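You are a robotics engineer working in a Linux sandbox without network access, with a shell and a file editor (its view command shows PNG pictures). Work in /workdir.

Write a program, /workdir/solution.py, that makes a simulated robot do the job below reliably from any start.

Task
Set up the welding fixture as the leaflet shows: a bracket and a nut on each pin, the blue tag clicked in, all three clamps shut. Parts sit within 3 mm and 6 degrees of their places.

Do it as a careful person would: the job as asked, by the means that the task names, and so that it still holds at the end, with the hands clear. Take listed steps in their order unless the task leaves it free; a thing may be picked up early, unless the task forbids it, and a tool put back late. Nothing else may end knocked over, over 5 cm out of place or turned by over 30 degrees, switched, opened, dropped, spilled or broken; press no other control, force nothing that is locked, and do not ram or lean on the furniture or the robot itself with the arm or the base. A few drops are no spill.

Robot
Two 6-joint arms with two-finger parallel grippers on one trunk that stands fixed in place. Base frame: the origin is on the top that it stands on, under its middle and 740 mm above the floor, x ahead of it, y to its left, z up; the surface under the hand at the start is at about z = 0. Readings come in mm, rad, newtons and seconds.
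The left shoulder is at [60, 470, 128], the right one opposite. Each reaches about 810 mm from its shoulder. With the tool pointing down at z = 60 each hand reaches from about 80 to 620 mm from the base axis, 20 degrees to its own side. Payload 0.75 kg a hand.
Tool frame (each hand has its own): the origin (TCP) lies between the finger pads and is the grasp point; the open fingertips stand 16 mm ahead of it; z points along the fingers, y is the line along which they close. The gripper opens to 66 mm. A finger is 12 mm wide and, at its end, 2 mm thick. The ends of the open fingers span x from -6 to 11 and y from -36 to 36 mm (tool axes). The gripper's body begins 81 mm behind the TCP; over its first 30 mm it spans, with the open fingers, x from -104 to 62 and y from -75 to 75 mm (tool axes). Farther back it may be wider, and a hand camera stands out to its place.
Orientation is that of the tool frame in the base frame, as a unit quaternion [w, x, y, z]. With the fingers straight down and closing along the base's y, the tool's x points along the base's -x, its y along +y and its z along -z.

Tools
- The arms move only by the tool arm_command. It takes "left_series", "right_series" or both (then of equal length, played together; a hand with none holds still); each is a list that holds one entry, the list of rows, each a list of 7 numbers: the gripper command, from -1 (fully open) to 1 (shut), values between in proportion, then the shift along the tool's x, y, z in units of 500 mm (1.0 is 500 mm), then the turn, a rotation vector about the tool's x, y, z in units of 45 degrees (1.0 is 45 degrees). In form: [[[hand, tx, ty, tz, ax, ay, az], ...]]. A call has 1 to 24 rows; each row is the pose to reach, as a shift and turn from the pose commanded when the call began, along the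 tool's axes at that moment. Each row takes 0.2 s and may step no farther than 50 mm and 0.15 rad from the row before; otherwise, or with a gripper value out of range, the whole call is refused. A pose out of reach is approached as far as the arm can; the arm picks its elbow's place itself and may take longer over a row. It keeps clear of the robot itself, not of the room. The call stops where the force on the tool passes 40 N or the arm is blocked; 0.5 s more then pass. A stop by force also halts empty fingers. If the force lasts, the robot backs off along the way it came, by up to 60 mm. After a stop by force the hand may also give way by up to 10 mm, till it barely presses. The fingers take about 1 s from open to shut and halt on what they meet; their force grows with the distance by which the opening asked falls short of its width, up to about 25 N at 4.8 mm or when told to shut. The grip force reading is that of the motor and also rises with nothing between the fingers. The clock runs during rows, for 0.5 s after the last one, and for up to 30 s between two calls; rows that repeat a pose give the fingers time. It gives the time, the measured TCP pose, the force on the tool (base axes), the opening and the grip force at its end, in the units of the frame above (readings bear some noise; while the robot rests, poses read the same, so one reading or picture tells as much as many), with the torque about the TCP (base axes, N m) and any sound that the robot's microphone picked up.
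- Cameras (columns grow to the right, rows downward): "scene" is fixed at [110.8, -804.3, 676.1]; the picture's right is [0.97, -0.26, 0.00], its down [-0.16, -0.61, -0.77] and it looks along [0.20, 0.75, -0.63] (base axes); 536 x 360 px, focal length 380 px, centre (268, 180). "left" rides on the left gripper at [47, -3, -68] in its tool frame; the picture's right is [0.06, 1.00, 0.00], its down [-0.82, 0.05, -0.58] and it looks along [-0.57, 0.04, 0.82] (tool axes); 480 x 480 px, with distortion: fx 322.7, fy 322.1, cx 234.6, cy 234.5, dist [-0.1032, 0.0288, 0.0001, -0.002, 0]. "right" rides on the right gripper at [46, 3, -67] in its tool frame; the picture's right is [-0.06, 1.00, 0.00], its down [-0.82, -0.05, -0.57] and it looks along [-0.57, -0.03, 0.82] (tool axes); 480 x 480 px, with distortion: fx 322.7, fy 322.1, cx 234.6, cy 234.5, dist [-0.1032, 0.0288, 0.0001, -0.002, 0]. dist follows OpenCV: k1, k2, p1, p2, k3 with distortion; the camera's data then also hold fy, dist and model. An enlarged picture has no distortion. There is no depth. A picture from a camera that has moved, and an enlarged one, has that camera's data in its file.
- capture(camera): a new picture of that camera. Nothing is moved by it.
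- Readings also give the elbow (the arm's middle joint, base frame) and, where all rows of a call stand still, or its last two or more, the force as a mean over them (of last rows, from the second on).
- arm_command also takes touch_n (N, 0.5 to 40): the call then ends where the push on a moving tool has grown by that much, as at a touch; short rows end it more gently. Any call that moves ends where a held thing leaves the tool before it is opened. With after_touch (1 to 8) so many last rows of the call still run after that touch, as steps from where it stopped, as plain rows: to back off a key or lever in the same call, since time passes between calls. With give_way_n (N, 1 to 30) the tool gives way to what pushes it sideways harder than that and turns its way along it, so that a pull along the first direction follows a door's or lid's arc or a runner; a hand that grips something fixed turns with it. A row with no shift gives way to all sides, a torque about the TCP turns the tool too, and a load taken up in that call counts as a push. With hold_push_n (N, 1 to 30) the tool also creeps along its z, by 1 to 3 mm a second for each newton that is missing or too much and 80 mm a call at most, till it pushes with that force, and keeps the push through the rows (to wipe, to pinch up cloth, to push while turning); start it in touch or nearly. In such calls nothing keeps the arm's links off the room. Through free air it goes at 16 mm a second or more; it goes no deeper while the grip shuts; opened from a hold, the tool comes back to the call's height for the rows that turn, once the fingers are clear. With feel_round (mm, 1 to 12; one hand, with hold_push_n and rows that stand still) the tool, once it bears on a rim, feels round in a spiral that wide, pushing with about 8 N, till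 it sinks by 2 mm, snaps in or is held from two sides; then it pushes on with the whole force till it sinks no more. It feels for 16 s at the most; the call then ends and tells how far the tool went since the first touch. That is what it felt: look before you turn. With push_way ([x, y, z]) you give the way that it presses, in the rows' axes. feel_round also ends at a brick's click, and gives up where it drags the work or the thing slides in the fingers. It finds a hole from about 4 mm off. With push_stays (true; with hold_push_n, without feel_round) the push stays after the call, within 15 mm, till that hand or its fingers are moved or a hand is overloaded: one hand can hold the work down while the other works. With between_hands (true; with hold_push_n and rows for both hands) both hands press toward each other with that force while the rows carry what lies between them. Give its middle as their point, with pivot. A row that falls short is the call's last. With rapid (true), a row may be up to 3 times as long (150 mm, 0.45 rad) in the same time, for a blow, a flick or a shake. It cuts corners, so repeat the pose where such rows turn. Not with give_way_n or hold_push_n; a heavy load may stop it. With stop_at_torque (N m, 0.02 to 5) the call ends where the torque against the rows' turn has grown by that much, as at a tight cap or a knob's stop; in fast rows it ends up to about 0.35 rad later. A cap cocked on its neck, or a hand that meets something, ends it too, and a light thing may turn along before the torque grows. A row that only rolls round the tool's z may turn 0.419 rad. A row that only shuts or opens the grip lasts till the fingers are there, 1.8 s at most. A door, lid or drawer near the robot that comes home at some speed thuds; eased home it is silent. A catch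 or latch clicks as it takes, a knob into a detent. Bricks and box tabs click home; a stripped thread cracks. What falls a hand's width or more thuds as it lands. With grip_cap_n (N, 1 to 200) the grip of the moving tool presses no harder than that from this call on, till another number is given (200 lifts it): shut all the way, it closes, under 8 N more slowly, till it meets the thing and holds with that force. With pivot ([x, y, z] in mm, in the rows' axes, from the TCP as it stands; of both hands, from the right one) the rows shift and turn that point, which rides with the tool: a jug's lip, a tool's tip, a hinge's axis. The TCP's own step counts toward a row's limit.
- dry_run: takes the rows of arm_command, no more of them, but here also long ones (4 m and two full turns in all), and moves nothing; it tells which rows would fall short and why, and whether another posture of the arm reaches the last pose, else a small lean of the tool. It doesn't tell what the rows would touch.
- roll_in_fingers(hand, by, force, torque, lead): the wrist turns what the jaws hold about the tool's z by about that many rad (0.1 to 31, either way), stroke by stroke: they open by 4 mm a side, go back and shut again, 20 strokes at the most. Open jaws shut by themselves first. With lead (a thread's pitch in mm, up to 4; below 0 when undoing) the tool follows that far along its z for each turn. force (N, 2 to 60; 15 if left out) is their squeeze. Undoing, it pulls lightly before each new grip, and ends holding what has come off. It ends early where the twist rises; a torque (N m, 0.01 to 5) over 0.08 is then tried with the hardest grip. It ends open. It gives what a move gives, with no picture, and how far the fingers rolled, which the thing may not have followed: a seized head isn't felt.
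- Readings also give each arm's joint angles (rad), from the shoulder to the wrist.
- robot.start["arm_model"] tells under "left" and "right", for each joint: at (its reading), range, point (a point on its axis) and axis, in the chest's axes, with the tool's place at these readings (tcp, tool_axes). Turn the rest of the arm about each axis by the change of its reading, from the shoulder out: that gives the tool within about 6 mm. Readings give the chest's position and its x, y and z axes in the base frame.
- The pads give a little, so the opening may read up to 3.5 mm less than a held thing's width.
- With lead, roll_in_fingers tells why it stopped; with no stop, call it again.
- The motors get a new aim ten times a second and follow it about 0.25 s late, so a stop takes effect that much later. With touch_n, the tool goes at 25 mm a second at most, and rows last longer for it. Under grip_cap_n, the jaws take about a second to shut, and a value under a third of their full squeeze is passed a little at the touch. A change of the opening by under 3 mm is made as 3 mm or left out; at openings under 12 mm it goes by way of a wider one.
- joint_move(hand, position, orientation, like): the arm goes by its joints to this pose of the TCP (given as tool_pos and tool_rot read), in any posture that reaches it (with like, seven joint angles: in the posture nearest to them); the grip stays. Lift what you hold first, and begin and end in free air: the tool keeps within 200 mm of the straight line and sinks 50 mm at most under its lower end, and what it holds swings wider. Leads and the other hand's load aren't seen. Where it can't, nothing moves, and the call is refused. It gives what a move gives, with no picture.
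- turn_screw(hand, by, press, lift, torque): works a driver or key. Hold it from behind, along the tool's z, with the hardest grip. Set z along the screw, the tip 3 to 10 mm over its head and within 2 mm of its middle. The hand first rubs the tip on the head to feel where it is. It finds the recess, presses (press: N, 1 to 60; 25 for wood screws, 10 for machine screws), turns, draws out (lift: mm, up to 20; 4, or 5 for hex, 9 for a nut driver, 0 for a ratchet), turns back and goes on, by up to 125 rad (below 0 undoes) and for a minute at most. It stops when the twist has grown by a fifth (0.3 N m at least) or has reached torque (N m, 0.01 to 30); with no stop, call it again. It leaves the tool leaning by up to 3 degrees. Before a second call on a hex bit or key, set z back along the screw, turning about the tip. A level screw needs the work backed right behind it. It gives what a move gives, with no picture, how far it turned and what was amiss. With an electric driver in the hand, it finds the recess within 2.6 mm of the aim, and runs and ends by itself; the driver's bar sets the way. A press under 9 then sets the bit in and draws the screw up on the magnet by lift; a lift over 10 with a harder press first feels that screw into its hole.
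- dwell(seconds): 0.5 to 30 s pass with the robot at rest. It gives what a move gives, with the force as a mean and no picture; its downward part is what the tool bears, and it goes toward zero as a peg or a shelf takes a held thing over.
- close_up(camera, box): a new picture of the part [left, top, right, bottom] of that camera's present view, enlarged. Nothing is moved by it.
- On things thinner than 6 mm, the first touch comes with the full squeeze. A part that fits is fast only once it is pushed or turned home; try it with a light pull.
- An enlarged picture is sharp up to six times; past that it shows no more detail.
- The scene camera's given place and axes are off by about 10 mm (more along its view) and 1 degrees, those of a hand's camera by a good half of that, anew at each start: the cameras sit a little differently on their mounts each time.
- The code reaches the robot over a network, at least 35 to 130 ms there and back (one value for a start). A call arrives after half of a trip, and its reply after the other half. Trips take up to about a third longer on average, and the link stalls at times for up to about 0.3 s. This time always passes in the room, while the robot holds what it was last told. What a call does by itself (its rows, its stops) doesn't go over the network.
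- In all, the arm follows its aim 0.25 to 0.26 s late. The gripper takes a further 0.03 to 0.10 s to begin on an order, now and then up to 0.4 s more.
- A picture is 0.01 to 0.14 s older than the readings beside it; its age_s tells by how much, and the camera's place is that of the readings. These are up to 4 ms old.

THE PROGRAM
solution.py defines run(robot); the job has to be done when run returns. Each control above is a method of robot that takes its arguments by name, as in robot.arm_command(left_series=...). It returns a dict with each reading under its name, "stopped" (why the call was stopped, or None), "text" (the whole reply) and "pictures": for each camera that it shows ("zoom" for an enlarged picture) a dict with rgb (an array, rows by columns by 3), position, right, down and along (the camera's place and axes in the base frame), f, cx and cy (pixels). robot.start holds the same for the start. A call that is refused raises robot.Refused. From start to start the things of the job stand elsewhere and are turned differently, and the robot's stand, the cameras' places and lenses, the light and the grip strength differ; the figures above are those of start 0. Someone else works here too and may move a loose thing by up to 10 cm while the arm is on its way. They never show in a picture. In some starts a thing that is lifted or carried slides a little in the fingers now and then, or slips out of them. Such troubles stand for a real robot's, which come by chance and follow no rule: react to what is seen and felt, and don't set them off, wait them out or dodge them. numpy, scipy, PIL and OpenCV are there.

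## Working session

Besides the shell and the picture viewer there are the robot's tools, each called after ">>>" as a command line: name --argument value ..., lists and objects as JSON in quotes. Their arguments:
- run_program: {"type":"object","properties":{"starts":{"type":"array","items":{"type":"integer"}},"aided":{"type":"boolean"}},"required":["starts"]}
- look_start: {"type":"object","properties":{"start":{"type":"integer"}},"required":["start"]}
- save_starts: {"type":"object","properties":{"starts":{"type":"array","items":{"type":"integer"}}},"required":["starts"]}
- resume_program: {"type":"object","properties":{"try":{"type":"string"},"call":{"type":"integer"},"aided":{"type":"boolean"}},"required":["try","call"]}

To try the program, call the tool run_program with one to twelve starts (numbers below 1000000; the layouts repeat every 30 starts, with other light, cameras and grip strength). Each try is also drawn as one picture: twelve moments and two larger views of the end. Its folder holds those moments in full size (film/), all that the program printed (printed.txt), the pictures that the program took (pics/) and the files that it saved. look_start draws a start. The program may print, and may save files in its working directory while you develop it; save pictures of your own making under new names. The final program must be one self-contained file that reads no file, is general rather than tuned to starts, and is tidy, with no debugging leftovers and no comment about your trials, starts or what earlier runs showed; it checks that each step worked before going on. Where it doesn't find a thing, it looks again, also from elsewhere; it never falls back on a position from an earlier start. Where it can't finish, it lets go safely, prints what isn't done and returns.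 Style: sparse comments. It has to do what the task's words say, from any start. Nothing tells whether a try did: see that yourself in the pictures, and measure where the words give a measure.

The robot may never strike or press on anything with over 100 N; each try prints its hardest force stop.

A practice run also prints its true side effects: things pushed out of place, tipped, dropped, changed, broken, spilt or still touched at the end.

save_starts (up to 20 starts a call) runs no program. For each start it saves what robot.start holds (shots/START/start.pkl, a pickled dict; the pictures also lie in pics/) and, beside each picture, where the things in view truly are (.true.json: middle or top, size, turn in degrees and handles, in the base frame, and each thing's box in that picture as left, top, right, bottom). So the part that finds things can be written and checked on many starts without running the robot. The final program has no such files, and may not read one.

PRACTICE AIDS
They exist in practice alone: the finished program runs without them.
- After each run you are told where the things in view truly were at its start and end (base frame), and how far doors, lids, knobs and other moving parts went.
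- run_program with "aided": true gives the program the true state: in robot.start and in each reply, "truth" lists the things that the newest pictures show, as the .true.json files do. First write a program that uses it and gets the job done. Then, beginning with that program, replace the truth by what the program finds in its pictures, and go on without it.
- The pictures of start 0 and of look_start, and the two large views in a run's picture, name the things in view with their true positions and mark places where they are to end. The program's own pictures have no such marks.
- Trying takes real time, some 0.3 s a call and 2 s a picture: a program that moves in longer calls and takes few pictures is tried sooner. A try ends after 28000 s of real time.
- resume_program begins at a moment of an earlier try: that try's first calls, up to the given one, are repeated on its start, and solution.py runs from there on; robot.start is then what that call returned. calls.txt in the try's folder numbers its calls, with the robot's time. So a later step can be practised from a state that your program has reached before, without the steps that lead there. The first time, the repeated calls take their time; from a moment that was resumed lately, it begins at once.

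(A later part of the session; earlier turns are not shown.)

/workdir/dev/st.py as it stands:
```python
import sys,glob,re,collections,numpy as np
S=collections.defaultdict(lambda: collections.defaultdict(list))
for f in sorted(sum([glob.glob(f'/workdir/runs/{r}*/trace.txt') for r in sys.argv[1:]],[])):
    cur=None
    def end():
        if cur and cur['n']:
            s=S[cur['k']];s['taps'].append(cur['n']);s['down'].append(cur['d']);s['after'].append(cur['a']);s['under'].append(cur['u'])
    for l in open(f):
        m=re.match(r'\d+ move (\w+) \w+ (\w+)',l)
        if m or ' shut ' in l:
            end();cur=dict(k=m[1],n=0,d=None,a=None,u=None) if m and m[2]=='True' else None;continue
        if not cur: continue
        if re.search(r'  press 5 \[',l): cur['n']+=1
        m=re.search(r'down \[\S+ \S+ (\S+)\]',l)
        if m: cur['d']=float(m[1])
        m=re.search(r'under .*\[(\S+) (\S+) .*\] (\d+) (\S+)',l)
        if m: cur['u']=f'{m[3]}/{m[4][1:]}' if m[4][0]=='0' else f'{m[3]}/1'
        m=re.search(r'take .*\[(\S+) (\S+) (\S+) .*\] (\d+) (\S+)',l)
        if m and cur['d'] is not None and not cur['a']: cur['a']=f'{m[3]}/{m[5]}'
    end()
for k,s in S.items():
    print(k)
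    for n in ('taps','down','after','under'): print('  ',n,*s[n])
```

```bash
cd /workdir; cat src/c_vision.py; cat dev/h.py; cat dev/build.py dev/ed.py
```

```text
# ---------------------------------------------------------------- seeing

def camera_pose(picture):
    u, _, v = np.linalg.svd(np.array([picture["right"], picture["down"], picture["along"]]).T)
    pose = shift(*picture["position"])
    pose[:3, :3] = u @ v
    return pose


class Fit:
    """An edge fit: the pose, its information, how many edge points were in sight and the share that matched."""

    def __init__(self, pose, information=None, count=0, share=0.0):
        self.pose, self.information, self.count, self.share = pose, information, count, share


class View:
    """An undistorted picture of a hand's camera."""

    def __init__(self, picture, arm):
        self.arm, self.q, self.tool = arm, arm.q, arm.tool
        self.camera = self.tool @ arm.mount
        self.eye = self.camera[:3, 3]
        self.width = max(arm.width, arm.load.width + 2 if arm.load else 0)
        self.fingers = [Thing(shape, self.tool @ shift(y=side * self.width / 2)) for side, shape in FINGERS.items()]
        self.focal = np.array([picture["f"], picture.get("fy", picture["f"])])
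        self.middle = np.array([picture["cx"], picture["cy"]])
        self.size = np.array(picture["rgb"].shape[1::-1])
        lens = np.r_[np.c_[np.diag(self.focal), self.middle], [[0, 0, 1]]]
        maps = cv2.initUndistortRectifyMap(lens, np.array(picture.get("dist", np.zeros(5)), float), None, lens,
                                           tuple(self.size), cv2.CV_32FC1)
        self.rgb = cv2.remap(picture["rgb"], *maps, cv2.INTER_CUBIC, borderMode=cv2.BORDER_REPLICATE)

    def blurred(self, sigma):
        return cv2.GaussianBlur(self.rgb.astype(np.float32), (0, 0), sigma)

    def project(self, pose, points):
        local = apply(inv(self.camera) @ pose, points)
        return local[..., :2] / np.maximum(local[..., 2:], 1) * self.focal + self.middle

    def on_level(self, pixels, z):
        flat = (np.asarray(pixels) - self.middle) / self.focal
        rays = np.c_[flat, np.ones(len(flat))] @ self.camera[:3, :3].T
        return self.eye + rays * ((z - self.eye[2]) / np.minimum(rays[:, 2], -0.05))[:, None]

    def in_sight(self, points, others):
        pixels = self.project(np.eye(4), points)
        seen = ((pixels > 4) & (pixels < self.size - 5)).all(1)
        for other in self.fingers + list(others):
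            seen[seen] = ~other.hides(points[seen], self.eye, 0.7)
        return seen

    def edges(self, shape, pose, others):
        points, tangents = shape.edges(apply(inv(pose), self.eye))
        world = apply(pose, points)
        lifted = world + 1.2 * (self.eye - world) / norm(self.eye - world)[:, None]
        seen = self.in_sight(lifted, others) & ~Thing(shape, pose).hides(world, self.eye, -0.25)
        return points[seen], tangents[seen]

    def normals(self, pose, points, tangents):
        pixels = self.project(pose, points)
        along = self.project(pose, points + 0.1 * tangents) - pixels
        return pixels, along[:, ::-1] * (-1, 1) / (norm(along)[:, None] + 1e-9)

    def scale(self, shape, pose):
        """Pixels per mm at the thing."""
        return self.focal[0] / norm(apply(pose, shape.centre) - self.eye)

    def scan(self, shape, pose, others, reach, turn=0.0, axes=np.eye(4)):
        """Best match of the edges on a grid of turns about z and shifts across it, in a frame fixed to the shape."""
        points, tangents = self.edges(shape, pose, others)
        if len(points) < 8:
            return pose
        points, tangents = (column[::len(column) // 160 + 1] for column in (points, tangents))
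        scale = self.scale(shape, pose)
        step = max(1 / scale, reach / 16, 0.3)
        image = self.blurred(step * scale)
        gradient = [cv2.Sobel(image, -1, dx, 1 - dx) * step * scale / 8 for dx in (1, 0)]
        steps = np.arange(-round(reach / step), round(reach / step) + 1) * step
        shifts = np.array(list(itertools.product(steps, steps))) @ axes[:3, :2].T
        turns = min(12, math.ceil(turn * shape.radius / step / 2))
        best = (-1, pose)
        for angle in np.linspace(-turn, turn, 2 * turns + 1) if turns else [0]:
            turned = pose @ axes @ rz(angle) @ inv(axes)
            normals = self.normals(turned, points, tangents)[1].astype(np.float32)
            pixels = self.project(turned, points + shifts[:, None]).astype(np.float32)
            across = norm(sum(cv2.remap(g, pixels, None, cv2.INTER_LINEAR) * normals[:, i, None]
                              for i, g in enumerate(gradient)))
            scores = (across / (across + 8)).mean(1) * (1 - 0.1 * (norm(shifts) / reach) ** 2)
            scores *= 1 - 0.1 * (angle / (turn or 1)) ** 2
            if scores.max() > best[0]:
                best = (scores.max(), turned @ shift(*shifts[scores.argmax()]))
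        return best[1]

    def fit(self, shape, pose, others, spread, reach=2.0, start=None, axes=np.eye(4)):
        """Draws the shape's edges onto the picture's; spread tells how far it may shift and turn in the axes."""
        prior, lever = pose, np.kron(np.eye(2), axes[:3, :3].T)
        lever[:3, 3:] = axes[:3, :3].T @ np.cross(axes[:3, 3], np.eye(3))
        stiffness = lever.T @ np.diag(1 / np.array(spread, float) ** 2) @ lever
        image, scale = self.blurred(0.7), self.scale(shape, pose)
        tolerance = max(0.8, shape.slack * scale)
        pose = pose if start is None else start
        for span in np.geomspace(max(4, reach * scale), 2 * tolerance, 6):
            points, tangents = self.edges(shape, pose, others)
            if len(points) < 8:
                return Fit(pose)
            pixels, normals = self.normals(pose, points, tangents)
            offsets, found = nearest_edges(image, pixels, normals, span)
            targets = pixels + normals * offsets[:, None]
            doubt = tolerance ** 2 * max(1, len(points) / 30)
            for _ in range(3):
                relative = inv(self.camera) @ pose
                local = apply(relative, points)
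                misses = ((self.project(pose, points) - targets) * normals).sum(1)
                pull = normals * self.focal / local[:, 2:]
                pull = np.c_[pull, -(pull * local[:, :2]).sum(1) / local[:, 2]] @ relative[:3, :3]
                slopes = np.c_[pull, np.cross(points, pull)]
                weights = found / (1 + (3 * misses / span) ** 2)
                information = slopes.T @ (slopes * weights[:, None])
                error = slopes.T @ (weights * misses) + doubt * stiffness @ to_vector(inv(prior) @ pose)
                pose = pose @ from_vector(-np.linalg.solve(information + doubt * stiffness, error))
        return Fit(pose, information, len(points), float((found & (abs(misses) < tolerance)).mean()))

    def measure(self, shape, pose, others, spread, reach, turn=0.0, axes=np.eye(4)):
        """Scans, then fits; from near and from farther, since a strong edge may draw a faint one off."""
        start = self.scan(shape, pose, others, reach, turn, axes)
        return max((self.fit(shape, pose, others, spread, span, start, axes) for span in (0.7, 2)), key=lambda fit: fit.share)

    def colours(self):
        """Masks of what is not the table's teal, by the colour names of the parts."""
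        r, g, b = cv2.split(self.blurred(1.0))
        teal = (g - r) / (g + r + 12)
        table = (teal > 0.1) & (teal < 0.45) & (b < 1.45 * g) & (g > 30)
        level, light = (np.median(teal[table]), np.median(g[table])) if table.sum() > 2000 else (0.25, 80)
        plain = teal < 0.45 * level
        return {"any": plain, "white": plain & (g > light) & (r < 1.5 * b),
                "blue": (b > 1.45 * g + 4) & (b > 1.8 * r),
                "copper": (r > 1.7 * b + 6) & (r > 1.25 * g) & (g > 1.15 * b) | (r > 235) & (r > 1.3 * b), "glare": r > 235,
                "red": (r > 2.3 * g) & (r > 2 * b) & (r > 50) & (g < 1.3 * b)}

    def open_table(self, others, level=0.0):
        """Mask of the pixels whose sight reaches the level past the fingers and the given things."""
        u, v = np.meshgrid(np.arange(0, self.size[0], 4) + 1.5, np.arange(0, self.size[1], 4) + 1.5)
        points = self.on_level(np.c_[u.ravel(), v.ravel()], level + 1)
        seen = norm(points - self.eye) < 2.2 * (self.eye[2] - level)
        for other in self.fingers + list(others):
            seen[seen] = ~other.hides(points[seen], self.eye, 2.0 if other in self.fingers else 3.0)
        return cv2.resize(seen.reshape(u.shape).astype(np.uint8), tuple(self.size), interpolation=cv2.INTER_NEAREST) > 0

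    def outline(self, shape, pose, size, corner=0.0, zoom=1.0):
        mask = np.zeros((size, size), np.uint8)
        for piece in shape.pieces:
            pixels = np.clip((self.project(pose, piece) - corner) * zoom, -2000, 2000)
            cv2.fillConvexPoly(mask, cv2.convexHull(np.round(pixels * 8).astype(np.int32)), 1, shift=3)
        return mask

    def evidence(self, kind, seen):
        """For each pixel, how well it suits the inside and the surroundings of a thing of this kind."""
        own, other = self.colours[kind.colour], self.colours["any"]
        inside = np.select([own, other], [1, 0.3], -1)
        outside = 1 - 2 * (own if kind.colour in ("blue", "copper") else other)
        return np.float32(inside * seen), np.float32(outside * seen)

    def detect(self, kinds, others, level=0.0):
        """Score, kind and pose of each thing that rests on the level."""
        seen, found = self.open_table(others, level), []
        scale, claimed = self.focal[0] / (self.eye[2] - level), np.zeros(seen.shape, np.uint8)
        for colour in ("blue", "copper", "any"):
            group = [kind for kind in kinds if kind.colour.replace("white", "any") == colour]
            for _ in range(8 if group else 0):
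                size = max(3, round(0.5 * scale * min(kind.width for kind in group)))
                dense = cv2.blur(np.float32(self.colours[colour] & seen & (claimed == 0)), (size, size))
                if dense.max() < 0.7:
                    break
                blobs = cv2.connectedComponents(np.uint8(dense > dense.max() - 0.1))[1]
                blob = blobs == blobs.flat[dense.argmax()]
                pixels = np.argwhere(blob)[:, ::-1]
                seed = pixels[norm(pixels - pixels.mean(0)).argmin()]
                score, kind, pose = max((self.explain(kind, rest, seed, level, seen)
                                         for kind in group for rest in kind.rests), key=lambda entry: entry[0])
                if score > 0.3:
                    found.append((score, kind, pose))
                    blob = self.outline(kind.shape, pose, len(seen))
                    cv2.circle(blob, seed.tolist(), size, 1, -1)
                claimed |= cv2.dilate(np.uint8(blob), np.ones((size + 2, size + 2)))
        return found

    def explain(self, kind, rest, pixel, level, seen):
        """The best match of a kind, lying in the given way, with the blob at the pixel."""
        evidence, centre = self.evidence(kind, seen), apply(rest, kind.shape.centre)
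        upright = rest[2, 2] > 0.9
        period = kind.period if upright else 2 * math.pi
        at = self.on_level([pixel], level + centre[2])[0]
        pose = shift(*at - centre) @ rest
        for turns, slack in ((np.arange(0, period + 0.01, 0.2), 0.7 * kind.shape.radius),
                             (np.linspace(-0.15, 0.15, 7) if period else [0], 6)):
            at = apply(pose, kind.shape.centre)
            score, pose = self.match(kind.shape, [shift(*at) @ rz(a) @ shift(*-at) @ pose for a in turns], evidence, slack)
        body = self.outline(kind.shape, pose, len(seen))
        rim = 2 * math.ceil(7 * self.focal[0] / norm(self.eye - at)) + 1
        share = seen[cv2.dilate(body, np.ones((rim, rim))) > 0].sum() / max(cv2.dilate(body, np.ones((rim, rim))).sum(), 1)
        return score / (0.4 + 0.6 * share) - 0.02 * (not upright), kind, pose

    def match(self, shape, poses, evidence, slack):
        """The pose, shifted by up to slack, whose outline is filled with the colour and has none around it."""
        centre = apply(poses[0], shape.centre)
        middle = self.project(np.eye(4), centre)
        scale = self.focal[0] / max(apply(inv(self.camera), centre)[2], 40)
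        zoom = min(1.0, 36 / (shape.radius * scale))
        half, slide, rim = (math.ceil(length * scale * zoom) for length in (1.35 * shape.radius + 8, slack, 7))
        cut = np.c_[np.eye(2) * zoom, half + slide - middle * zoom]
        images = [cv2.warpAffine(image, cut, (2 * (half + slide) + 1,) * 2) for image in evidence]
        best = (-9, poses[0])
        for pose in poses:
            body = self.outline(shape, pose, 2 * half + 1, middle - half / zoom, zoom)
            around = cv2.dilate(body, cv2.getStructuringElement(cv2.MORPH_ELLIPSE, (2 * rim + 1,) * 2)) - body
            scores = sum(cv2.matchTemplate(image, np.float32(mask), cv2.TM_CCORR) / max(int(mask.sum()), 1)
                         for image, mask in zip(images, (body, around))) / 2
            _, score, _, place = cv2.minMaxLoc(scores)
            if score > best[0]:
                pixel = middle + (np.array(place) - slide) / zoom
                best = (score, shift(*self.on_level([pixel], centre[2])[0] - centre) @ pose)
        return best

    def locate(self, thing, others, reach, turn=0.12):
        """Fits a thing that rests near its pose."""
        shape, axes = thing.shape, shift(*thing.shape.centre) @ rotation(thing.pose).T
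        turn *= bool(thing.kind.period) or thing.pose[2, 2] < 0.9
        return self.measure(shape, thing.pose, others, (5, 5, 1, 0.003, 0.003, turn + 1e-4), reach, turn, axes)

    def proud(self, thing, others):
        """How far a thing's highest corner stands above where it would be if the thing rested at its pose."""
        shape, axes = thing.shape, shift(*thing.shape.centre) @ rotation(thing.pose).T
        fits = [self.fit(shape, thing.pose, others, (2, 2, 3, 0.07, 0.07, 0.03), reach, axes=axes) for reach in (1, 2.5, 5)]
        return apply(max(fits, key=lambda fit: fit.share).pose - thing.pose, shape.box)[:, 2].max()

    def filled(self, kind, pose, others):
        """The share of a thing's surface in sight that has its colour."""
        points = apply(pose, kind.shape.centre + 0.85 * (kind.cloud - kind.shape.centre))
        lifted = points + 4 * (self.eye - points) / norm(self.eye - points)[:, None]
        u, v = np.round(self.project(np.eye(4), points[self.in_sight(lifted, others)])).astype(int).T
        return (self.colours[kind.colour] | self.colours["glare"])[v, u].sum() / max(len(u), 5)


def nearest_edges(image, pixels, normals, reach):
    """Offset along each normal to the strongest near edge, and whether there is one."""
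    steps = np.arange(-reach - 1, reach + 1.01, 0.5)
    across = pixels[:, None] + steps[:, None] * normals[:, None]
    along = (normals[:, ::-1] * (-1, 1))[:, None]
    profiles = sum(cv2.remap(image, (across + k * along).astype(np.float32), None, cv2.INTER_LINEAR,
                             borderMode=cv2.BORDER_REPLICATE) for k in (-1, 0, 1)) / 3
    slopes = norm(np.gradient(profiles, steps, axis=1)) / math.sqrt(3)
    before, here, after = slopes[:, :-2], slopes[:, 1:-1], slopes[:, 2:]
    peaks = np.where((here >= before) & (here > after), here, 0)
    best = np.arange(len(pixels)), np.argmax(peaks * np.exp(-(steps[1:-1] / reach) ** 2), axis=1)
    bend = np.minimum(before[best] - 2 * here[best] + after[best], -1e-6)
    offsets = steps[1:-1][best[1]] + np.clip(0.25 * (before[best] - after[best]) / bend, -0.5, 0.5)
    return offsets, peaks[best] > 1.5 + 0.006 * profiles.mean((1, 2))


def find_plate(views):
    """Rough pose of the plate: a rectangle that is not table, with three red handles behind it."""
    cell = 4
    grid = np.stack(np.meshgrid(np.arange(-100, 750, cell), np.arange(-450, 450, cell), indexing="ij"), -1)
    solid, handles = np.zeros((2, *grid.shape[:2]), np.float32)
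    for view in views:
        colours, seen = view.colours, view.open_table([])
        for image, z, total in ((colours["any"] * 2 - 1, TOP, solid), (colours["red"], PIVOT_Z, handles)):
            pixels = view.project(shift(z=z), np.dstack([grid, np.zeros(grid.shape[:2])])).astype(np.float32)
            total += cv2.remap((image * seen).astype(np.float32), pixels, None, cv2.INTER_LINEAR)
    solid, handles = np.clip(solid, -1, 1), cv2.dilate(np.clip(handles, 0, 1), np.ones((5, 5)))
    window = np.stack(np.meshgrid(*[np.arange(-65, 66) * cell] * 2, indexing="ij"), -1)
    found = []
    for yaw in np.radians(np.arange(-40, 41, 2)):
        x, y = np.moveaxis(window @ rz(yaw)[:2, :2], -1, 0)
        out = np.maximum(abs(x - 35) - 120, abs(y) - 160)
        body = np.select([out < -30, out < 0, (out < 25) & (x < 150)], [0.4, 1, -1])
        grips = (abs(x - PIVOT_X - 50) < 28) & (abs((y + 50) % 100 - 50) < 8) & (abs(y) < 120)
        scores = sum(cv2.filter2D(image, -1, (weight * mask / abs(mask).sum()).astype(np.float32), borderType=0)
                     for image, mask, weight in ((solid, body, 1), (handles, grips, 0.3)))
        found.append((scores.max(), yaw, *grid.reshape(-1, 2)[scores.argmax()]))
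    _, yaw, x, y = max(found)
    return shift(x, y) @ rz(yaw)


def find_leaflet(views, others):
    """Pose of the leaflet that leans behind the plate: light inside its border and not beyond it."""
    slope = np.array([191, 0, 263]) / 325
    up, across = np.arange(10, 200, 20), np.arange(-200, 201, 20)
    border = [[a * slope + (0, side * (210 + out), 2) for a in up for side in (-1, 1)]
              + [(0, y, 2) - out * slope * (1, 1, out < 0) for y in across] for out in (-5, 5)]
    shifts = np.array(list(itertools.product(np.arange(190, 310, 4), np.arange(-180, 181, 5), [0])))
    lights = [cv2.blur(np.float32((view.colours["white"] * 2 - 1) * view.open_table(others)), (5, 5)) for view in views]
    found = []
    for yaw in np.radians(np.arange(-9, 9.1, 1.5)):
        scores = 0
        for view, light in zip(views, lights):
            for points, sign in zip(border, (1, -1)):
                pixels = view.project(np.eye(4), apply(rz(yaw), points) + shifts[:, None])
                scores += sign * cv2.remap(light, np.float32(pixels), None, cv2.INTER_LINEAR).sum(1)
        found.append((scores.max(), yaw, *shifts[scores.argmax()]))
    _, yaw, x, y, _ = max(found)
    return shift(x, y) @ rz(yaw)


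# development harness: logging, replay, overlays
import sys,pickle,glob,time,copy,os
sys.path.insert(0,'/workdir/dev')
import core
from core import *
from mont import mont
np.set_printoptions(precision=2,suppress=True,linewidth=200)
class Log:
    keep=0
    def __init__(s,robot): s.r=robot; s.log=[('start',{},robot.start)]; s.start=robot.start; s.Refused=robot.Refused; s.n=0; s.views=[]
    def __getattr__(s,n):
        if n.startswith('__'): raise AttributeError(n)
        def f(**k):
            s.n+=1
            r=getattr(s.r,n)(**k); s.log.append((n,k,{**r,'pictures':{}} if s.n>s.keep else r)); return r
        return f
    def __reduce__(s): return (type(None),())
    def save(s): pickle.dump(s.log,open('log.pkl','wb'))
class End(BaseException): pass
class Replay:
    class Refused(Exception): pass
    def __init__(s,run):
        s.log=pickle.load(open(rundir(run)+'/log.pkl','rb')); s.start=s.log[0][2]; s.n=0
    def __reduce__(s): return (type(None),())
    def __getattr__(s,n):
        if n.startswith('__'): raise AttributeError(n)
        def f(**k):
            s.n+=1
            if s.n>=len(s.log): raise End()
            if s.log[s.n][0]!=n: print('replay diverged at',s.n,n,s.log[s.n][0]); raise End()
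            return s.log[s.n][2]
        return f
def rundir(run): return glob.glob(f'/workdir/runs/{run}')[0] if '_' in run else glob.glob(f'/workdir/runs/{run}*')[0]
def draw(view,items,scale=1,gam=.7,crop=None,others=()):
    im=((view.rgb[...,::-1]/255.)**gam*255).astype(np.uint8);o=np.zeros(2)
    if crop is not None:
        c,h=crop;o=np.clip(np.round(c).astype(int)-h,0,480-2*h);im=im[o[1]:o[1]+2*h,o[0]:o[0]+2*h]
    im=cv2.resize(im,None,fx=scale,fy=scale,interpolation=cv2.INTER_CUBIC)
    for shape,pose,col in items:
        if not shape.lines: continue
        P,_=view.edges(shape,pose,others)
        for u in view.project(pose,P): cv2.circle(im,tuple(np.round(((u-o+.5)*scale-.5)*4).astype(int).tolist()),3,col,-1,cv2.LINE_AA,2)
    return im
def f2(v): return '['+' '.join(f'{x:.1f}' for x in v)+']'
DEG=np.array([1,1,1,57.3,57.3,57.3])
def refresh(j):
    for p in j.loose: p.kind=KINDS[p.kind.name];p.shape=p.kind.shape
    for p in j.places: p.kind=KINDS[p.kind.name]
    j.plate.shape=PLATE
    for t in j.levers: t.shape=LEVER;t.pose[0,3]=PIVOT_X
    j.leaflet.shape=LEAFLET;j.mast.shape=MAST
    for t in j.feet: t.shape=ARM_FOOT
    for t,sh in zip(getattr(j,'walls',[]),WALLS): t.shape=sh
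    return j
def ck(run,n): return refresh(pickle.load(open(rundir(run)+f'/ck_{n}.pkl','rb')))
class Dev:
    """tracing and checkpoints for a Job"""
    def __init__(s,robot,ckpt=None):
        s.R=Log(robot);s.k=0;s.base=0;s.out=open('trace.txt','w')
        if ckpt:
            s.job=pickle.load(open(glob.glob(f'/workdir/runs/{ckpt[0]}*/ck_{ckpt[1]}.pkl')[0],'rb'));s.base=ckpt[1]
            for a in s.job.arms:
                a.robot=s.R;a.berth=getattr(a,"berth",None)
                if not hasattr(a,'lens'): a.lens=pickle.load(open('/workdir/shots/6/start.pkl','rb'))['pictures'][a.side]
                if a.load: a.load.part.kind=KINDS[a.load.part.kind.name]
            refresh(s.job)
            for k,v in dict(errand=None,setbacks=0,clicked=True,presses=0,slots=[],last_seen=None).items(): s.job.__dict__.setdefault(k,v)
            if not hasattr(s.job.loose[0],'stock'):
                for t in s.job.fixed+s.job.loose: t.stock=[]
                s.job.parts('holder')[0].stock=s.job.spare('pin')+s.job.spare('nut')
            for p in s.job.loose: p.kind=KINDS[p.kind.name];p.shape=p.kind.shape
            for p in s.job.places: p.kind=KINDS[p.kind.name]
        else: s.job=None
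        Job.trace=lambda job,*a: (setattr(s,'job',job),s.trace(*a))
        core.print=s.note
    @property
    def n(s): return s.base+s.R.n
    def note(s,*a):
        print(s.n,*[f2(x) if isinstance(x,np.ndarray) else x for x in a],file=s.out,flush=True)
        if isinstance(a[0],str) and a[0].startswith(('trouble','Giving','Not done','The fix')): print(s.n,*a)
    def trace(s,tag,view=None,part=None,fit=None):
        if tag=='step': s.ckpt('step');return
        if tag=='over': s.job.berth=view;s.ckpt('over');return
        if tag=='search':
            s.k+=1;s.note(f'#{s.k}',tag,view.arm.side[0],[k.name for k in s.job.missing()])
            im=draw(view,[(t.shape,t.pose,(0,255,255)) for t in s.job.loose]);cv2.putText(im,f'{s.k} {tag}',(4,18),0,.6,(0,255,0),2)
            cv2.imwrite(f'tr_{s.k:03d}.jpg',im)
            pickle.dump((tag,view.rgb,view.camera,view.tool,view.focal,view.middle,view.width,None,None,None),open(f'tr_{s.k:03d}.pkl','wb'));return
        s.k+=1;d=to_vector(inv(part.pose)@fit.pose)*DEG
        s.note(f'#{s.k}',tag,part.kind.name if part.kind else '',view.arm.side[0],f2(d),fit.count,f'{fit.share:.2f}',part.kind and f'{view.filled(part.kind,fit.pose,s.job.things(part)):.2f}',f'x{view.focal[0]/322:.1f}')
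        im=draw(view,[(part.shape,fit.pose,(0,255,255))],others=s.job.things(part));cv2.putText(im,f'{s.k} {tag}',(4,18),0,.6,(0,255,0),2)
        cv2.imwrite(f'tr_{s.k:03d}.jpg',im)
        pickle.dump((tag,view.rgb,view.camera,view.tool,view.focal,view.middle,view.width,part.kind and part.kind.name,part.pose,fit.pose),open(f'tr_{s.k:03d}.pkl','wb'))
    def ckpt(s,why=''):
        pickle.dump(s.job,open(f'ck_{s.n}.pkl','wb'));s.note('ckpt',why)
def skipping():
    rec=Job.recover
    def recover(j,trouble):
        rec(j,trouble)
        if (j.setbacks>2 or 'not found' in str(trouble)) and j.errand and not any(a.load for a in j.arms):
            part,place=j.errand;core.print('trouble: SKIP',part.kind.name);j.errand=None;j.setbacks=0
            if part in j.loose: j.loose.remove(part);j.fixed.insert(3,part)
            for o in j.loose: o.stock=[p for p in o.stock if p is not part]
            COUNTS[part.kind.name]-=1
            j.places=[p for p in j.places if p is not place and p.on is not place and not (p.on and p.on.on is place)]
    Job.recover=recover
def go(robot,ckpt=None):
    D=Dev(robot,ckpt);j=D.job
    try:
        if ckpt:
            try:
                j.work()
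            except Failed as e: print('giving up',e)
            j.withdraw();print([w for w,_ in j.undone()])
        else: core.run(D.R)
    finally: D.R.save()
def trmont(run,ks,cols=4,size=400,out='/workdir/v/a.png'):
    mont([cv2.imread(f'{rundir(run)}/tr_{k:03d}.jpg') for k in ks],out,cols,size)
def trview(run,k):
    tag,rgb,cam,tool,focal,middle,width,kind,p0,p1=pickle.load(open(f'{rundir(run)}/tr_{k:03d}.pkl','rb'))
    v=View.__new__(View);v.rgb,v.camera,v.tool,v.focal,v.middle,v.width=rgb,cam,tool,focal,middle,width;v.eye=cam[:3,3];v.size=np.array(rgb.shape[1::-1])
    v.fingers=[Thing(shape,tool@shift(y=side*width/2)) for side,shape in FINGERS.items()]
    return v,kind,p0,p1
import glob,sys
src='\n\n\n'.join(open(f).read().strip('\n') for f in sorted(glob.glob('/workdir/src/[a-z]_*.py')))+'\n'
open('/workdir/dev/core.py','w').write(src)
if len(sys.argv)>1 and sys.argv[1]=='final': open('/workdir/solution.py','w').write(src)
def sub(f,a,b,n=1):
    f='/workdir/src/'+f;s=open(f).read(); assert s.count(a)>=1,(f,a); open(f,'w').write(s.replace(a,b) if n==0 else s.replace(a,b,n))
def between(f,a,b,new):
    f='/workdir/src/'+f;s=open(f).read();i=s.index(a);k=s.index(b,i+1) if b else len(s);open(f,'w').write(s[:i]+new+s[k:])
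```

```bash
cd /workdir/dev; python3 st.py 041 | tail -30; grep -n "move block" -A45 ../runs/041_start13/trace.txt | grep -v ckpt | sed -n 1,130p | cut -c1-130 | grep -n "down\|press\|load\|under\|trouble\|move\|proud"
```

```text
tag
   taps 1 1 2 2 1 1 1 1 2 1 1 1
   down 0.4 0.3 1.3 0.7 0.9 0.7 0.4 0.6 0.9 0.9 0.7 0.5
   after 0.3/0.99 0.4/0.96 0.9/0.96 0.7/0.97 0.8/0.97 0.9/1.00 0.5/0.93 0.9/0.97 0.9/0.99 0.8/0.97 0.8/1.00 0.4/0.97
   under 38/.97 0/.00 36/.97 31/.94 37/1 44/1 30/.83 34/1 40/1 38/1 35/1 33/1
electrode
   taps 1 1 1 1 1 1 1 1 1 1 1 1 1 1 1 1 1 1 1 1 1 1 1 2 1 1 1 2 2 2 1 1 1 1 1 1
   down 0.4 0.5 -0.1 -0.0 0.4 0.2 0.7 0.8 -0.1 -0.0 -0.0 0.7 0.3 0.4 0.4 0.3 0.2 -0.0 0.2 0.2 0.2 0.6 0.0 0.3 0.5 0.6 0.9 0.7 0.3 0.7 0.4 -0.3 0.1 0.3 0.2 -0.0
   after 0.2/0.95 0.0/0.85 -0.1/0.94 0.4/0.90 0.2/0.87 0.1/0.99 0.4/0.87 0.3/0.95 0.1/0.93 0.1/0.85 0.4/0.96 0.2/0.92 0.9/0.89 0.6/0.91 0.4/0.95 0.2/0.97 0.2/0.88 0.2/0.95 0.1/0.88 0.2/0.95 0.2/0.87 0.4/0.97 -0.0/0.97 0.4/0.85 0.4/0.99 0.5/0.90 0.6/0.95 0.6/0.90 0.5/0.96 0.3/0.97 0.6/0.91 0.3/0.90 0.2/0.92 0.3/0.95 -0.0/0.84 0.4/0.96
   under 45/.96 16/1 0/.00 45/.96 42/1 32/.97 41/.98 37/1 49/.88 42/1 48/.94 40/1 49/.98 41/1 48/.88 18/1 45/1 39/1 47/1 41/1 46/.98 28/1 43/.74 44/1 28/1 49/1 43/.98 46/1 36/1 26/1 48/.98 40/1 48/1 39/1 44/1 49/.94
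pin
   taps 1 1 1 2 1 1 1 1 1 1 1 1 1 1 1 1 1 2 1 1 1 1 1 1 1 1 1 1 4 1 1 1 1 3 1 1
   down -0.4 -0.2 0.5 -0.2 0.1 -0.1 -0.1 0.0 1.0 0.4 0.1 0.8 0.3 -0.1 0.2 -0.3 0.5 0.1 -0.6 -0.1 -0.2 -0.0 0.1 0.7 -0.0 1.0 1.1 0.0 0.8 0.8 0.3 0.4 0.4 0.0 -0.4 0.5
   after -0.3/0.85 0.4/0.97 0.5/0.95 0.2/0.87 0.6/0.99 0.6/0.99 -0.4/0.86 0.3/0.93 0.6/0.91 -0.1/0.85 0.6/0.97 0.6/0.93 -0.1/0.87 0.5/0.91 0.6/0.95 0.3/0.95 0.5/0.95 0.5/0.92 -0.1/0.80 0.6/0.96 0.5/0.96 0.1/0.96 0.5/0.96 0.5/0.97 0.3/0.93 0.5/0.92 0.5/0.92 -0.0/0.89 0.6/0.96 0.7/0.93 0.5/0.99 0.6/0.97 0.6/0.96 0.0/0.95 0.3/0.95 0.5/0.96
   under 150/.87 141/.89 138/.95 143/.88 140/.90 142/.87 146/.90 146/.88 132/.92 150/.90 144/.90 131/.96 146/.92 135/.90 144/.92 148/.86 144/.94 137/.95 146/.84 143/.90 142/.87 147/.90 145/.89 134/.94 145/.87 137/.97 137/.93 148/.89 133/.98 140/.93 139/.94 143/.90 144/.93 146/.91 146/.87 137/.93
block
   taps 1 1 1 1 1 1 1 1 2 2 1 1 1 4 1 2 2 1 2 1 3 1 1 4 1 2 4 1 1 4 2 1 1 1 1 8
   down -1.1 -0.1 0.1 -0.4 -0.3 -0.1 -0.7 -0.3 0.1 1.3 0.7 -0.0 -0.2 0.1 -0.4 -0.2 -0.2 -0.7 -0.3 -0.5 0.4 -0.5 -0.2 0.2 -0.8 0.8 0.4 -0.1 0.2 0.3 0.2 -0.1 0.1 -0.5 -0.3 4.0
   after -0.9/0.85 -0.7/0.89 -0.4/0.93 -0.7/0.93 -0.6/0.82 -0.6/0.91 -1.2/0.88 -1.0/0.90 -0.7/0.89 -0.8/0.76 -0.1/0.83 -0.7/0.89 -0.6/0.83 0.2/0.89 -0.6/0.90 -0.5/0.90 -1.2/0.79 -0.4/0.78 -0.8/0.83 -0.8/0.72 -0.7/0.86 -1.0/0.74 -0.7/0.83 -0.2/0.96 -0.7/0.87 -0.2/0.92 -0.2/0.89 -0.5/0.92 -0.1/0.85 -0.6/0.89 -0.2/0.84 -0.2/0.72 -0.4/0.93 -0.9/0.88 -0.7/0.85 None
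   under 0/.00 0/.00 0/.00 0/.00 0/.00 0/.00 0/.00 0/.00 0/.00 0/.00 0/.00 0/.00 0/.00 0/.00 0/.00 0/.00 0/.00 48/.90 0/.00 0/.00 0/.00 0/.00 0/.00 0/.00 0/.00 0/.00 41/.93 0/.00 0/.00 0/.00 0/.00 35/.80 0/.00 0/.00 0/.00 0/.00
bracket
   taps 1 1 1 1 1 1 1 1 1 1 1 1 1 1 1 1 1 1 1 1 1 1 1 1 1 1 1 1 1 1 2 1 1
   down -1.4 0.4 -0.2 -0.8 0.8 0.1 0.2 -0.0 -0.4 0.9 -0.9 0.6 0.5 0.4 -0.7 0.0 -0.8 -0.5 0.2 0.5 0.1 -0.2 -0.1 0.9 0.9 -0.1 -0.4 0.8 0.6 0.6 0.6 -0.7 -0.2
   after -0.1/0.85 0.5/0.76 0.3/0.81 0.3/0.85 -0.1/0.81 0.7/0.76 -0.1/0.80 -0.2/0.85 0.1/0.82 0.1/0.79 -0.1/0.75 0.0/0.83 0.5/0.84 0.0/0.85 -0.0/0.87 -0.1/0.83 0.2/0.81 -0.2/0.84 0.1/0.75 0.4/0.75 0.5/0.84 -0.2/0.85 -0.2/0.80 0.2/0.80 0.5/0.83 0.6/0.71 -0.1/0.81 0.6/0.85 0.0/0.81 0.2/0.81 0.1/0.73 0.1/0.89 0.0/0.79
   under 0/.00 0/.00 0/.00 0/.00 0/.00 0/.00 0/.00 0/.00 0/.00 0/.00 0/.00 0/.00 0/.00 0/.00 0/.00 0/.00 0/.00 0/.00 0/.00 0/.00 0/.00 0/.00 0/.00 0/.00 0/.00 0/.00 0/.00 0/.00 0/.00 0/.00 0/.00 0/.00 0/.00
nut
   taps 1 1 1 1 1 1 1 1 1 1 1 1 1 1 1 4 1 1 1 1 1 1 1 1 1 1 1 1 1 1 1 1 1
   down 0.3 0.4 0.4 2.2 0.6 0.4 0.1 0.5 0.8 0.4 0.6 1.1 0.6 0.4 0.7 2.3 0.7 0.3 0.4 0.4 -2.4 0.4 0.3 0.8 0.2 1.0 1.1 0.7 0.8 0.9 0.2 0.7 0.2
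   after 0.7/0.98 0.5/0.89 0.5/0.97 0.6/0.91 0.6/0.94 0.7/0.99 0.6/0.98 0.5/0.97 0.6/0.98 0.8/0.99 0.7/0.93 0.7/0.97 0.7/0.96 0.9/0.89 0.8/0.97 0.5/1.00 0.7/0.97 0.7/1.00 0.3/0.80 0.5/0.99 -1.0/0.91 0.5/0.86 0.5/0.91 0.8/0.98 0.6/0.98 0.7/0.99 0.9/0.98 0.9/0.98 0.8/0.94 0.8/0.97 0.6/0.99 0.8/0.96 0.9/0.90
   under 0/.00 0/.00 0/.00 0/.00 24/.92 22/1 52/.69 47/.81 12/1 28/.93 0/.00 12/1 27/.81 39/.82 0/.00 0/.00 16/1 11/1 0/.00 19/1 22/.95 34/.97 45/.89 9/1 16/.94 20/1 16/1 46/.98 0/.00 0/.00 27/.93 16/1 25/.96
1:141:324 move block right False 2.16 0
6:146-336 #62 load block r [0.6 0.0 0.5 0.1 -0.5 -0.1] 234 0.82 0.87 x1.3
8:149-338   down [-0.5 -0.2 0.5] [0.8 0.2 8.3]
10:151-345   proud 0.488512197428775
11:153:345 move block left True 0.95 24
16:158-360 #66 load block l [0.1 0.1 0.4 -0.2 0.2 -0.1] 186 0.87 0.53 x1.0
17:159-360 #67 under  l [0.0 0.0 0.0 0.0 0.0 0.0] 0 0.00 None x1.0
18:160-363 #68 load block l [-0.2 -0.3 -0.4 -0.1 0.0 0.2] 186 0.83 0.55 x1.0
19:161-363 #69 under  l [0.0 0.0 0.0 0.0 0.0 0.0] 0 0.00 None x1.0
21:164-364   press 5 [0.0 0.0] [0.9 0.2 -3.9] [0.7 -1.4 3.1]
22:165-365   down [0.8 0.2 -0.2] [3.1 -5.2 11.2]
24:167-370   proud -0.5576914913472423
25:169:370 move block right True 0.97 24
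27:171-375 trouble: the block is not where it was
29:175:382 move block right True 0.97 24
35:181-396 #75 load block r [0.7 -0.2 0.0 -0.0 -0.5 -0.1] 200 0.83 0.60 x1.2
36:182-396 #76 under  r [0.0 0.0 0.0 0.0 0.0 0.0] 0 0.00 None x1.2
37:183-399 #77 load block r [-0.4 0.1 0.2 -0.0 0.0 -0.0] 200 0.89 0.62 x1.0
38:184-399 #78 under  r [0.0 0.0 0.0 0.0 0.0 0.0] 0 0.00 None x1.0
40:187-401   press 5 [0.0 0.0] [0.4 -0.3 -3.6] [0.2 -3.1 10.0]
41:188-402   down [0.4 -0.9 3.1] [-1.9 -7.5 11.3]
42:189-403   down [0.6 -0.4 3.2] [1.3 -2.8 8.6]
43:190-405   press 5 [-0.2 0.3] [0.4 0.1 -5.3] [1.6 1.3 3.1]
44:191-406   down [0.5 1.6 3.3] [1.5 -0.5 12.5]
45:192-407   down [0.4 5.9 3.9] [6.9 10.2 3.8]
46:193-409   press 5 [-0.4 0.3] [-0.4 -0.1 -5.6] [1.9 1.8 3.2]
47:194-410   down [0.8 1.4 3.3] [0.1 -1.5 9.5]
48:195-411   down [0.3 5.8 3.9] [7.3 10.2 3.7]
49:196-413   press 5 [-0.2 0.4] [0.3 -0.1 -5.0] [1.5 1.3 3.0]
50:197-414   down [0.5 2.0 3.2] [0.2 -1.8 10.8]
51:198-415   down [0.3 6.2 3.7] [7.3 10.0 4.0]
52:199-420 #79 load block r [-1.6 0.8 4.4 -0.1 4.7 0.0] 200 0.88 0.66 x1.2
53:200-420 #80 under  r [0.0 0.0 0.0 0.0 0.0 0.0] 0 0.00 None x1.2
54:201-420 trouble: the block has slid too far in the fingers
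55:203-426 #81 load block r [-0.8 0.3 1.7 -0.0 1.5 -0.1] 200 0.85 0.54 x1.2
56:204-430 #82 load block r [-0.3 0.0 -0.0 -0.2 0.1 0.1] 200 0.92 0.91 x1.0
58:207-432   down [-0.9 0.3 0.1] [0.7 5.5 13.0]
60:209-437   proud 0.41115577661055025
61:211:437 move block right True 0.97 24
66:216-450 #86 load block r [0.2 0.0 0.4 -0.0 -0.4 0.2] 200 0.83 0.60 x1.2
67:217-450 #87 under  r [0.0 0.0 0.0 0.0 0.0 0.0] 0 0.00 None x1.2
68:218-453 #88 load block r [-0.2 0.1 0.1 0.0 -0.1 0.0] 200 0.84 0.63 x1.2
69:219-453 #89 under  r [0.0 0.0 0.0 0.0 0.0 0.0] 0 0.00 None x1.2
71:222-454   press 5 [0.0 0.0] [-0.8 -0.6 -5.9] [2.4 1.6 3.2]
72:223-455   down [-0.8 -0.3 -0.4] [0.1 -1.5 8.1]
74:225-460   proud -0.43741589799843783
75:227:460 move block right True 0.98 24
80:232-473 #93 load block r [0.2 0.1 0.3 -0.0 -0.2 -0.6] 200 0.85 0.58 x1.2
81:233-473 #94 under  r [0.0 0.0 0.0 0.0 0.0 0.0] 0 0.00 None x1.2
82:234-476 #95 load block r [-0.3 0.1 0.2 0.1 0.0 -0.1] 200 0.89 0.61 x1.2
83:235-476 #96 under  r [0.0 0.0 0.0 0.0 0.0 0.0] 0 0.00 None x1.2
85:238-477   press 5 [0.0 0.0] [-0.3 0.7 -1.4] [2.0 0.6 7.9]
86:239-479   press 5 [0.1 -0.5] [-0.3 -0.6 -7.9] [0.4 0.1 2.9]
87:240-480   down [-0.1 0.0 -0.2] [2.6 2.6 9.0]
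89:242-485   proud -0.2812788691413286
90:244-485 move bracket left True 0.02 0
95:249-498 #100 load bracket l [0.1 -0.7 0.7 -0.1 -0.1 -0.2] 191 0.87 1.00 x1.0
96:250-498 #101 under pin l [-0.0 0.0 0.0 0.0 0.0 0.0] 0 0.00 1.00 x1.0
97:251-501 #102 load bracket l [-0.1 -0.1 -0.4 -0.1 -0.0 -0.7] 191 0.85 0.99 x1.0
98:252-501 #103 under pin l [-0.0 0.0 0.0 0.0 0.0 0.0] 0 0.00 1.00 x1.0
100:255-502   press 5 [0.0 0.0] [0.6 1.6 -6.9] [1.8 -2.9 1.0]
101:256-503   press 12 [-0.3 -0.8] [0.8 0.5 -11.8] [1.0 -1.2 1.5]
102:257-504   down [-0.3 0.5 0.5] [2.5 -2.1 7.7]
104:259-510   proud 1.0800446681839333
105:261-510 move bracket left True 0.02 0
110:266-519 trouble: the bracket is not in the fingers
111:268-522 move bracket left True 0.02 0
```

```bash
cd /workdir/dev; grep -n "shut" -A200 ../runs/041_start10/trace.txt | grep -v ckpt | cut -c1-170 | sed -n 1,70p
```

```text
307:704 shut right [0.0 0.0 -1.0] 0.1016991463689957 0.035926221453270554
308-707   land [-0.5 0.5 0.9] [2.6 2.5 4.0]
309-708   grip 17.6
311-709   swing 10.0 10.170137470639157 62.08774409121949 0.45795849243037867 [2.6 2.6 -7.9] 17.9 [] None
312-710   swing 20.0 12.520250497055702 62.09342994792781 0.3384872926771216 [6.0 4.0 -10.5] 17.9 [] None
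313-711   swing 29.999999999999996 25.793665672459248 63.12518549539514 0.33538335769816346 [17.9 13.8 -3.0] 17.9 [] None
314-712   swing 40.0 36.64166054917835 63.627249577357276 0.6303980714608118 [20.1 16.0 -0.4] 17.6 [] None
315-713   swing 50.0 47.72731009538586 64.44125781557622 0.5336125312785696 [18.7 15.1 0.5] 17.6 [] None
316-714   swing 59.99999999999999 57.87545362950272 64.80933568125972 0.5370067409345504 [18.6 15.8 3.1] 17.6 [] None
317-715   swing 70.0 67.30048718827318 65.15241761485147 0.6527276221624122 [16.3 14.7 2.2] 17.6 [] None
318-716   swing 80.0 80.09660660469712 65.0007340013831 0.46651837837848137 [13.1 13.4 4.2] 17.6 [] None
319-717   swing 90.0 84.47929417188375 64.93750674462014 0.3077409216100641 [21.8 18.6 2.4] 17.6 ['heard: click'] None
320-723   lever 91.0 0.7934782608695652
321-723 #130 lever  r [0.0 0.0 0.0 0.0 -6.7 0.0] 0 0.00 None x1.0
323:723 shut right [0.2 0.3 -0.9] 0.3561876329309427 0.40599200667070934
324-726   land [-0.5 0.4 -3.4] [-0.7 -0.9 2.5]
325-727   land [-0.6 0.1 -1.0] [-2.3 -2.8 1.7]
326-728   grip 19.6
328-729   swing 10.0 1.187078629740158 61.4114362192108 0.3373641417821669 [17.1 19.1 -5.9] 19.3 [] None
329-730   swing 20.0 5.961106364916231 61.21821198307955 0.007537392464804782 [-5.1 -4.4 -3.2] 19.3 [] stopped in row 3 (right hand): the force on the tool passed its lim
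330-737   lever 1.0 0.8962264150943396
331-737 #131 lever  r [0.0 0.0 0.0 0.0 -0.8 0.0] 0 0.00 None x1.0
333:737 shut right [0.2 0.3 -0.9] 0.3561876329309427 0.40599200667070934
334-740   land [0.4 1.5 1.3] [1.0 0.4 3.4]
335-741   grip 19.6
337-742   swing 10.0 1.9570070535684578 63.56699712154141 -0.07874534343863338 [22.2 23.8 -4.5] 19.6 [] None
338-743   swing 20.0 4.663335472592656 63.37353142783405 -0.19683465849681414 [25.4 27.0 -6.7] 19.3 [] stopped in row 4 (right hand): the force on the tool passed its lim
339-750   lever 2.0 0.8584905660377359
340-750 #132 lever  r [0.0 0.0 0.0 0.0 -3.1 0.0] 0 0.00 None x1.0
342:750 shut right [0.2 0.3 -0.9] 0.3561876329309427 0.40599200667070934
343-753   land [-0.6 0.5 0.1] [-4.7 -5.7 0.7]
344-754   grip 19.6
346-755   swing 10.0 1.5615963080368684 61.31183472899362 0.038136300033460246 [17.0 18.6 -5.2] 19.3 [] None
347-756   swing 20.0 5.5681107549226745 61.24821168078643 0.09061882782942443 [25.9 28.9 -6.8] 19.3 [] stopped in row 4 (right hand): the force on the tool passed its lim
348-763   lever 0.0 0.9622641509433962
349-763 #133 lever  r [0.0 0.0 0.0 0.0 -0.2 0.0] 0 0.00 None x1.0
351:763 shut right [0.2 0.3 -0.9] 0.3561876329309427 0.40599200667070934
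352-766   land [-0.5 0.7 0.1] [-3.4 -3.0 1.7]
353-767   grip 19.6
355-768   swing 10.0 1.367936969904879 61.4827631266684 0.13457225625442493 [19.4 21.8 -3.9] 19.3 [] None
356-769   swing 20.0 5.877158143468587 61.07096445288069 0.013639381510928583 [26.4 30.3 -5.7] 19.3 [] stopped in row 4 (right hand): the force on the tool passed its lim
357-776   lever 2.0 0.9150943396226415
358-776 #134 lever  r [0.0 0.0 0.0 0.0 -1.9 0.0] 0 0.00 None x1.0
360:776 shut right [0.2 0.3 -0.9] 0.3561876329309427 0.40599200667070934
361-779   land [-0.9 0.2 -1.7] [-6.7 -7.9 0.7]
362-780   grip 19.3
364-781   swing 10.0 0.24322068255169482 61.998690551708194 0.3197710468038586 [18.7 20.4 -4.5] 19.3 [] None
365-782   swing 20.0 2.5252053794093996 62.129832954915635 0.2702401151085656 [-9.8 -10.5 -6.1] 19.3 [] stopped in row 3 (right hand): the force on the tool passed its li
366-789   lever 4.000000000000001 0.8490566037735849
367-789 #135 lever  r [0.0 0.0 0.0 0.0 -7.2 0.0] 0 0.00 None x1.0
369:789 shut right [0.2 0.3 -0.9] 0.3561876329309427 0.40599200667070934
370-792   land [0.0 1.3 1.4] [2.9 3.1 3.6]
371-793   grip 19.3
373-794   swing 10.0 0.23109933656472656 61.57542193625129 0.2938798331810255 [15.9 17.1 -3.9] 19.3 [] None
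374-795   swing 20.0 3.3902099405266055 61.26448370495042 0.05268259589370228 [28.1 30.5 -5.3] 19.3 [] stopped in row 4 (right hand): the force on the tool passed its lim
375-802   lever 2.0 0.8962264150943396
376-802 #136 lever  r [0.0 0.0 0.0 0.0 -4.3 0.0] 0 0.00 None x1.0
378:802 shut right [0.2 0.3 -0.9] 0.3561876329309427 0.40599200667070934
379-805   land [-0.1 -0.0 -0.7] [-3.7 -4.5 1.5]
380-806   grip 19.6
382-807   swing 10.0 1.5632869030403214 61.709218120360454 0.25853884741628486 [19.4 21.7 -4.3] 19.3 [] None
383-808   swing 20.0 5.65559758244606 61.445464052771 0.21274393005934988 [26.0 29.9 -5.5] 19.3 [] stopped in row 4 (right hand): the force on the tool passed its limit a
384-815   lever 3.0000000000000004 0.8490566037735849
385-815 #137 lever  r [0.0 0.0 0.0 0.0 -3.1 0.0] 0 0.00 None x1.0
387:815 shut right [0.2 0.3 -0.9] 0.3561876329309427 0.40599200667070934
388-818   land [-0.2 -0.3 0.1] [-2.5 -3.4 1.9]
389-819   grip 19.6
391-820   swing 10.0 1.5510710371623724 61.79997659344831 -0.15712381820154753 [18.3 21.0 -4.5] 19.6 [] None
392-821   swing 20.0 5.384451307753602 61.244216207398665 0.09508261451026634 [27.2 29.9 -6.1] 19.3 [] stopped in row 4 (right hand): the force on the tool passed its lim
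393-829   lever 3.0000000000000004 0.8584905660377359
```

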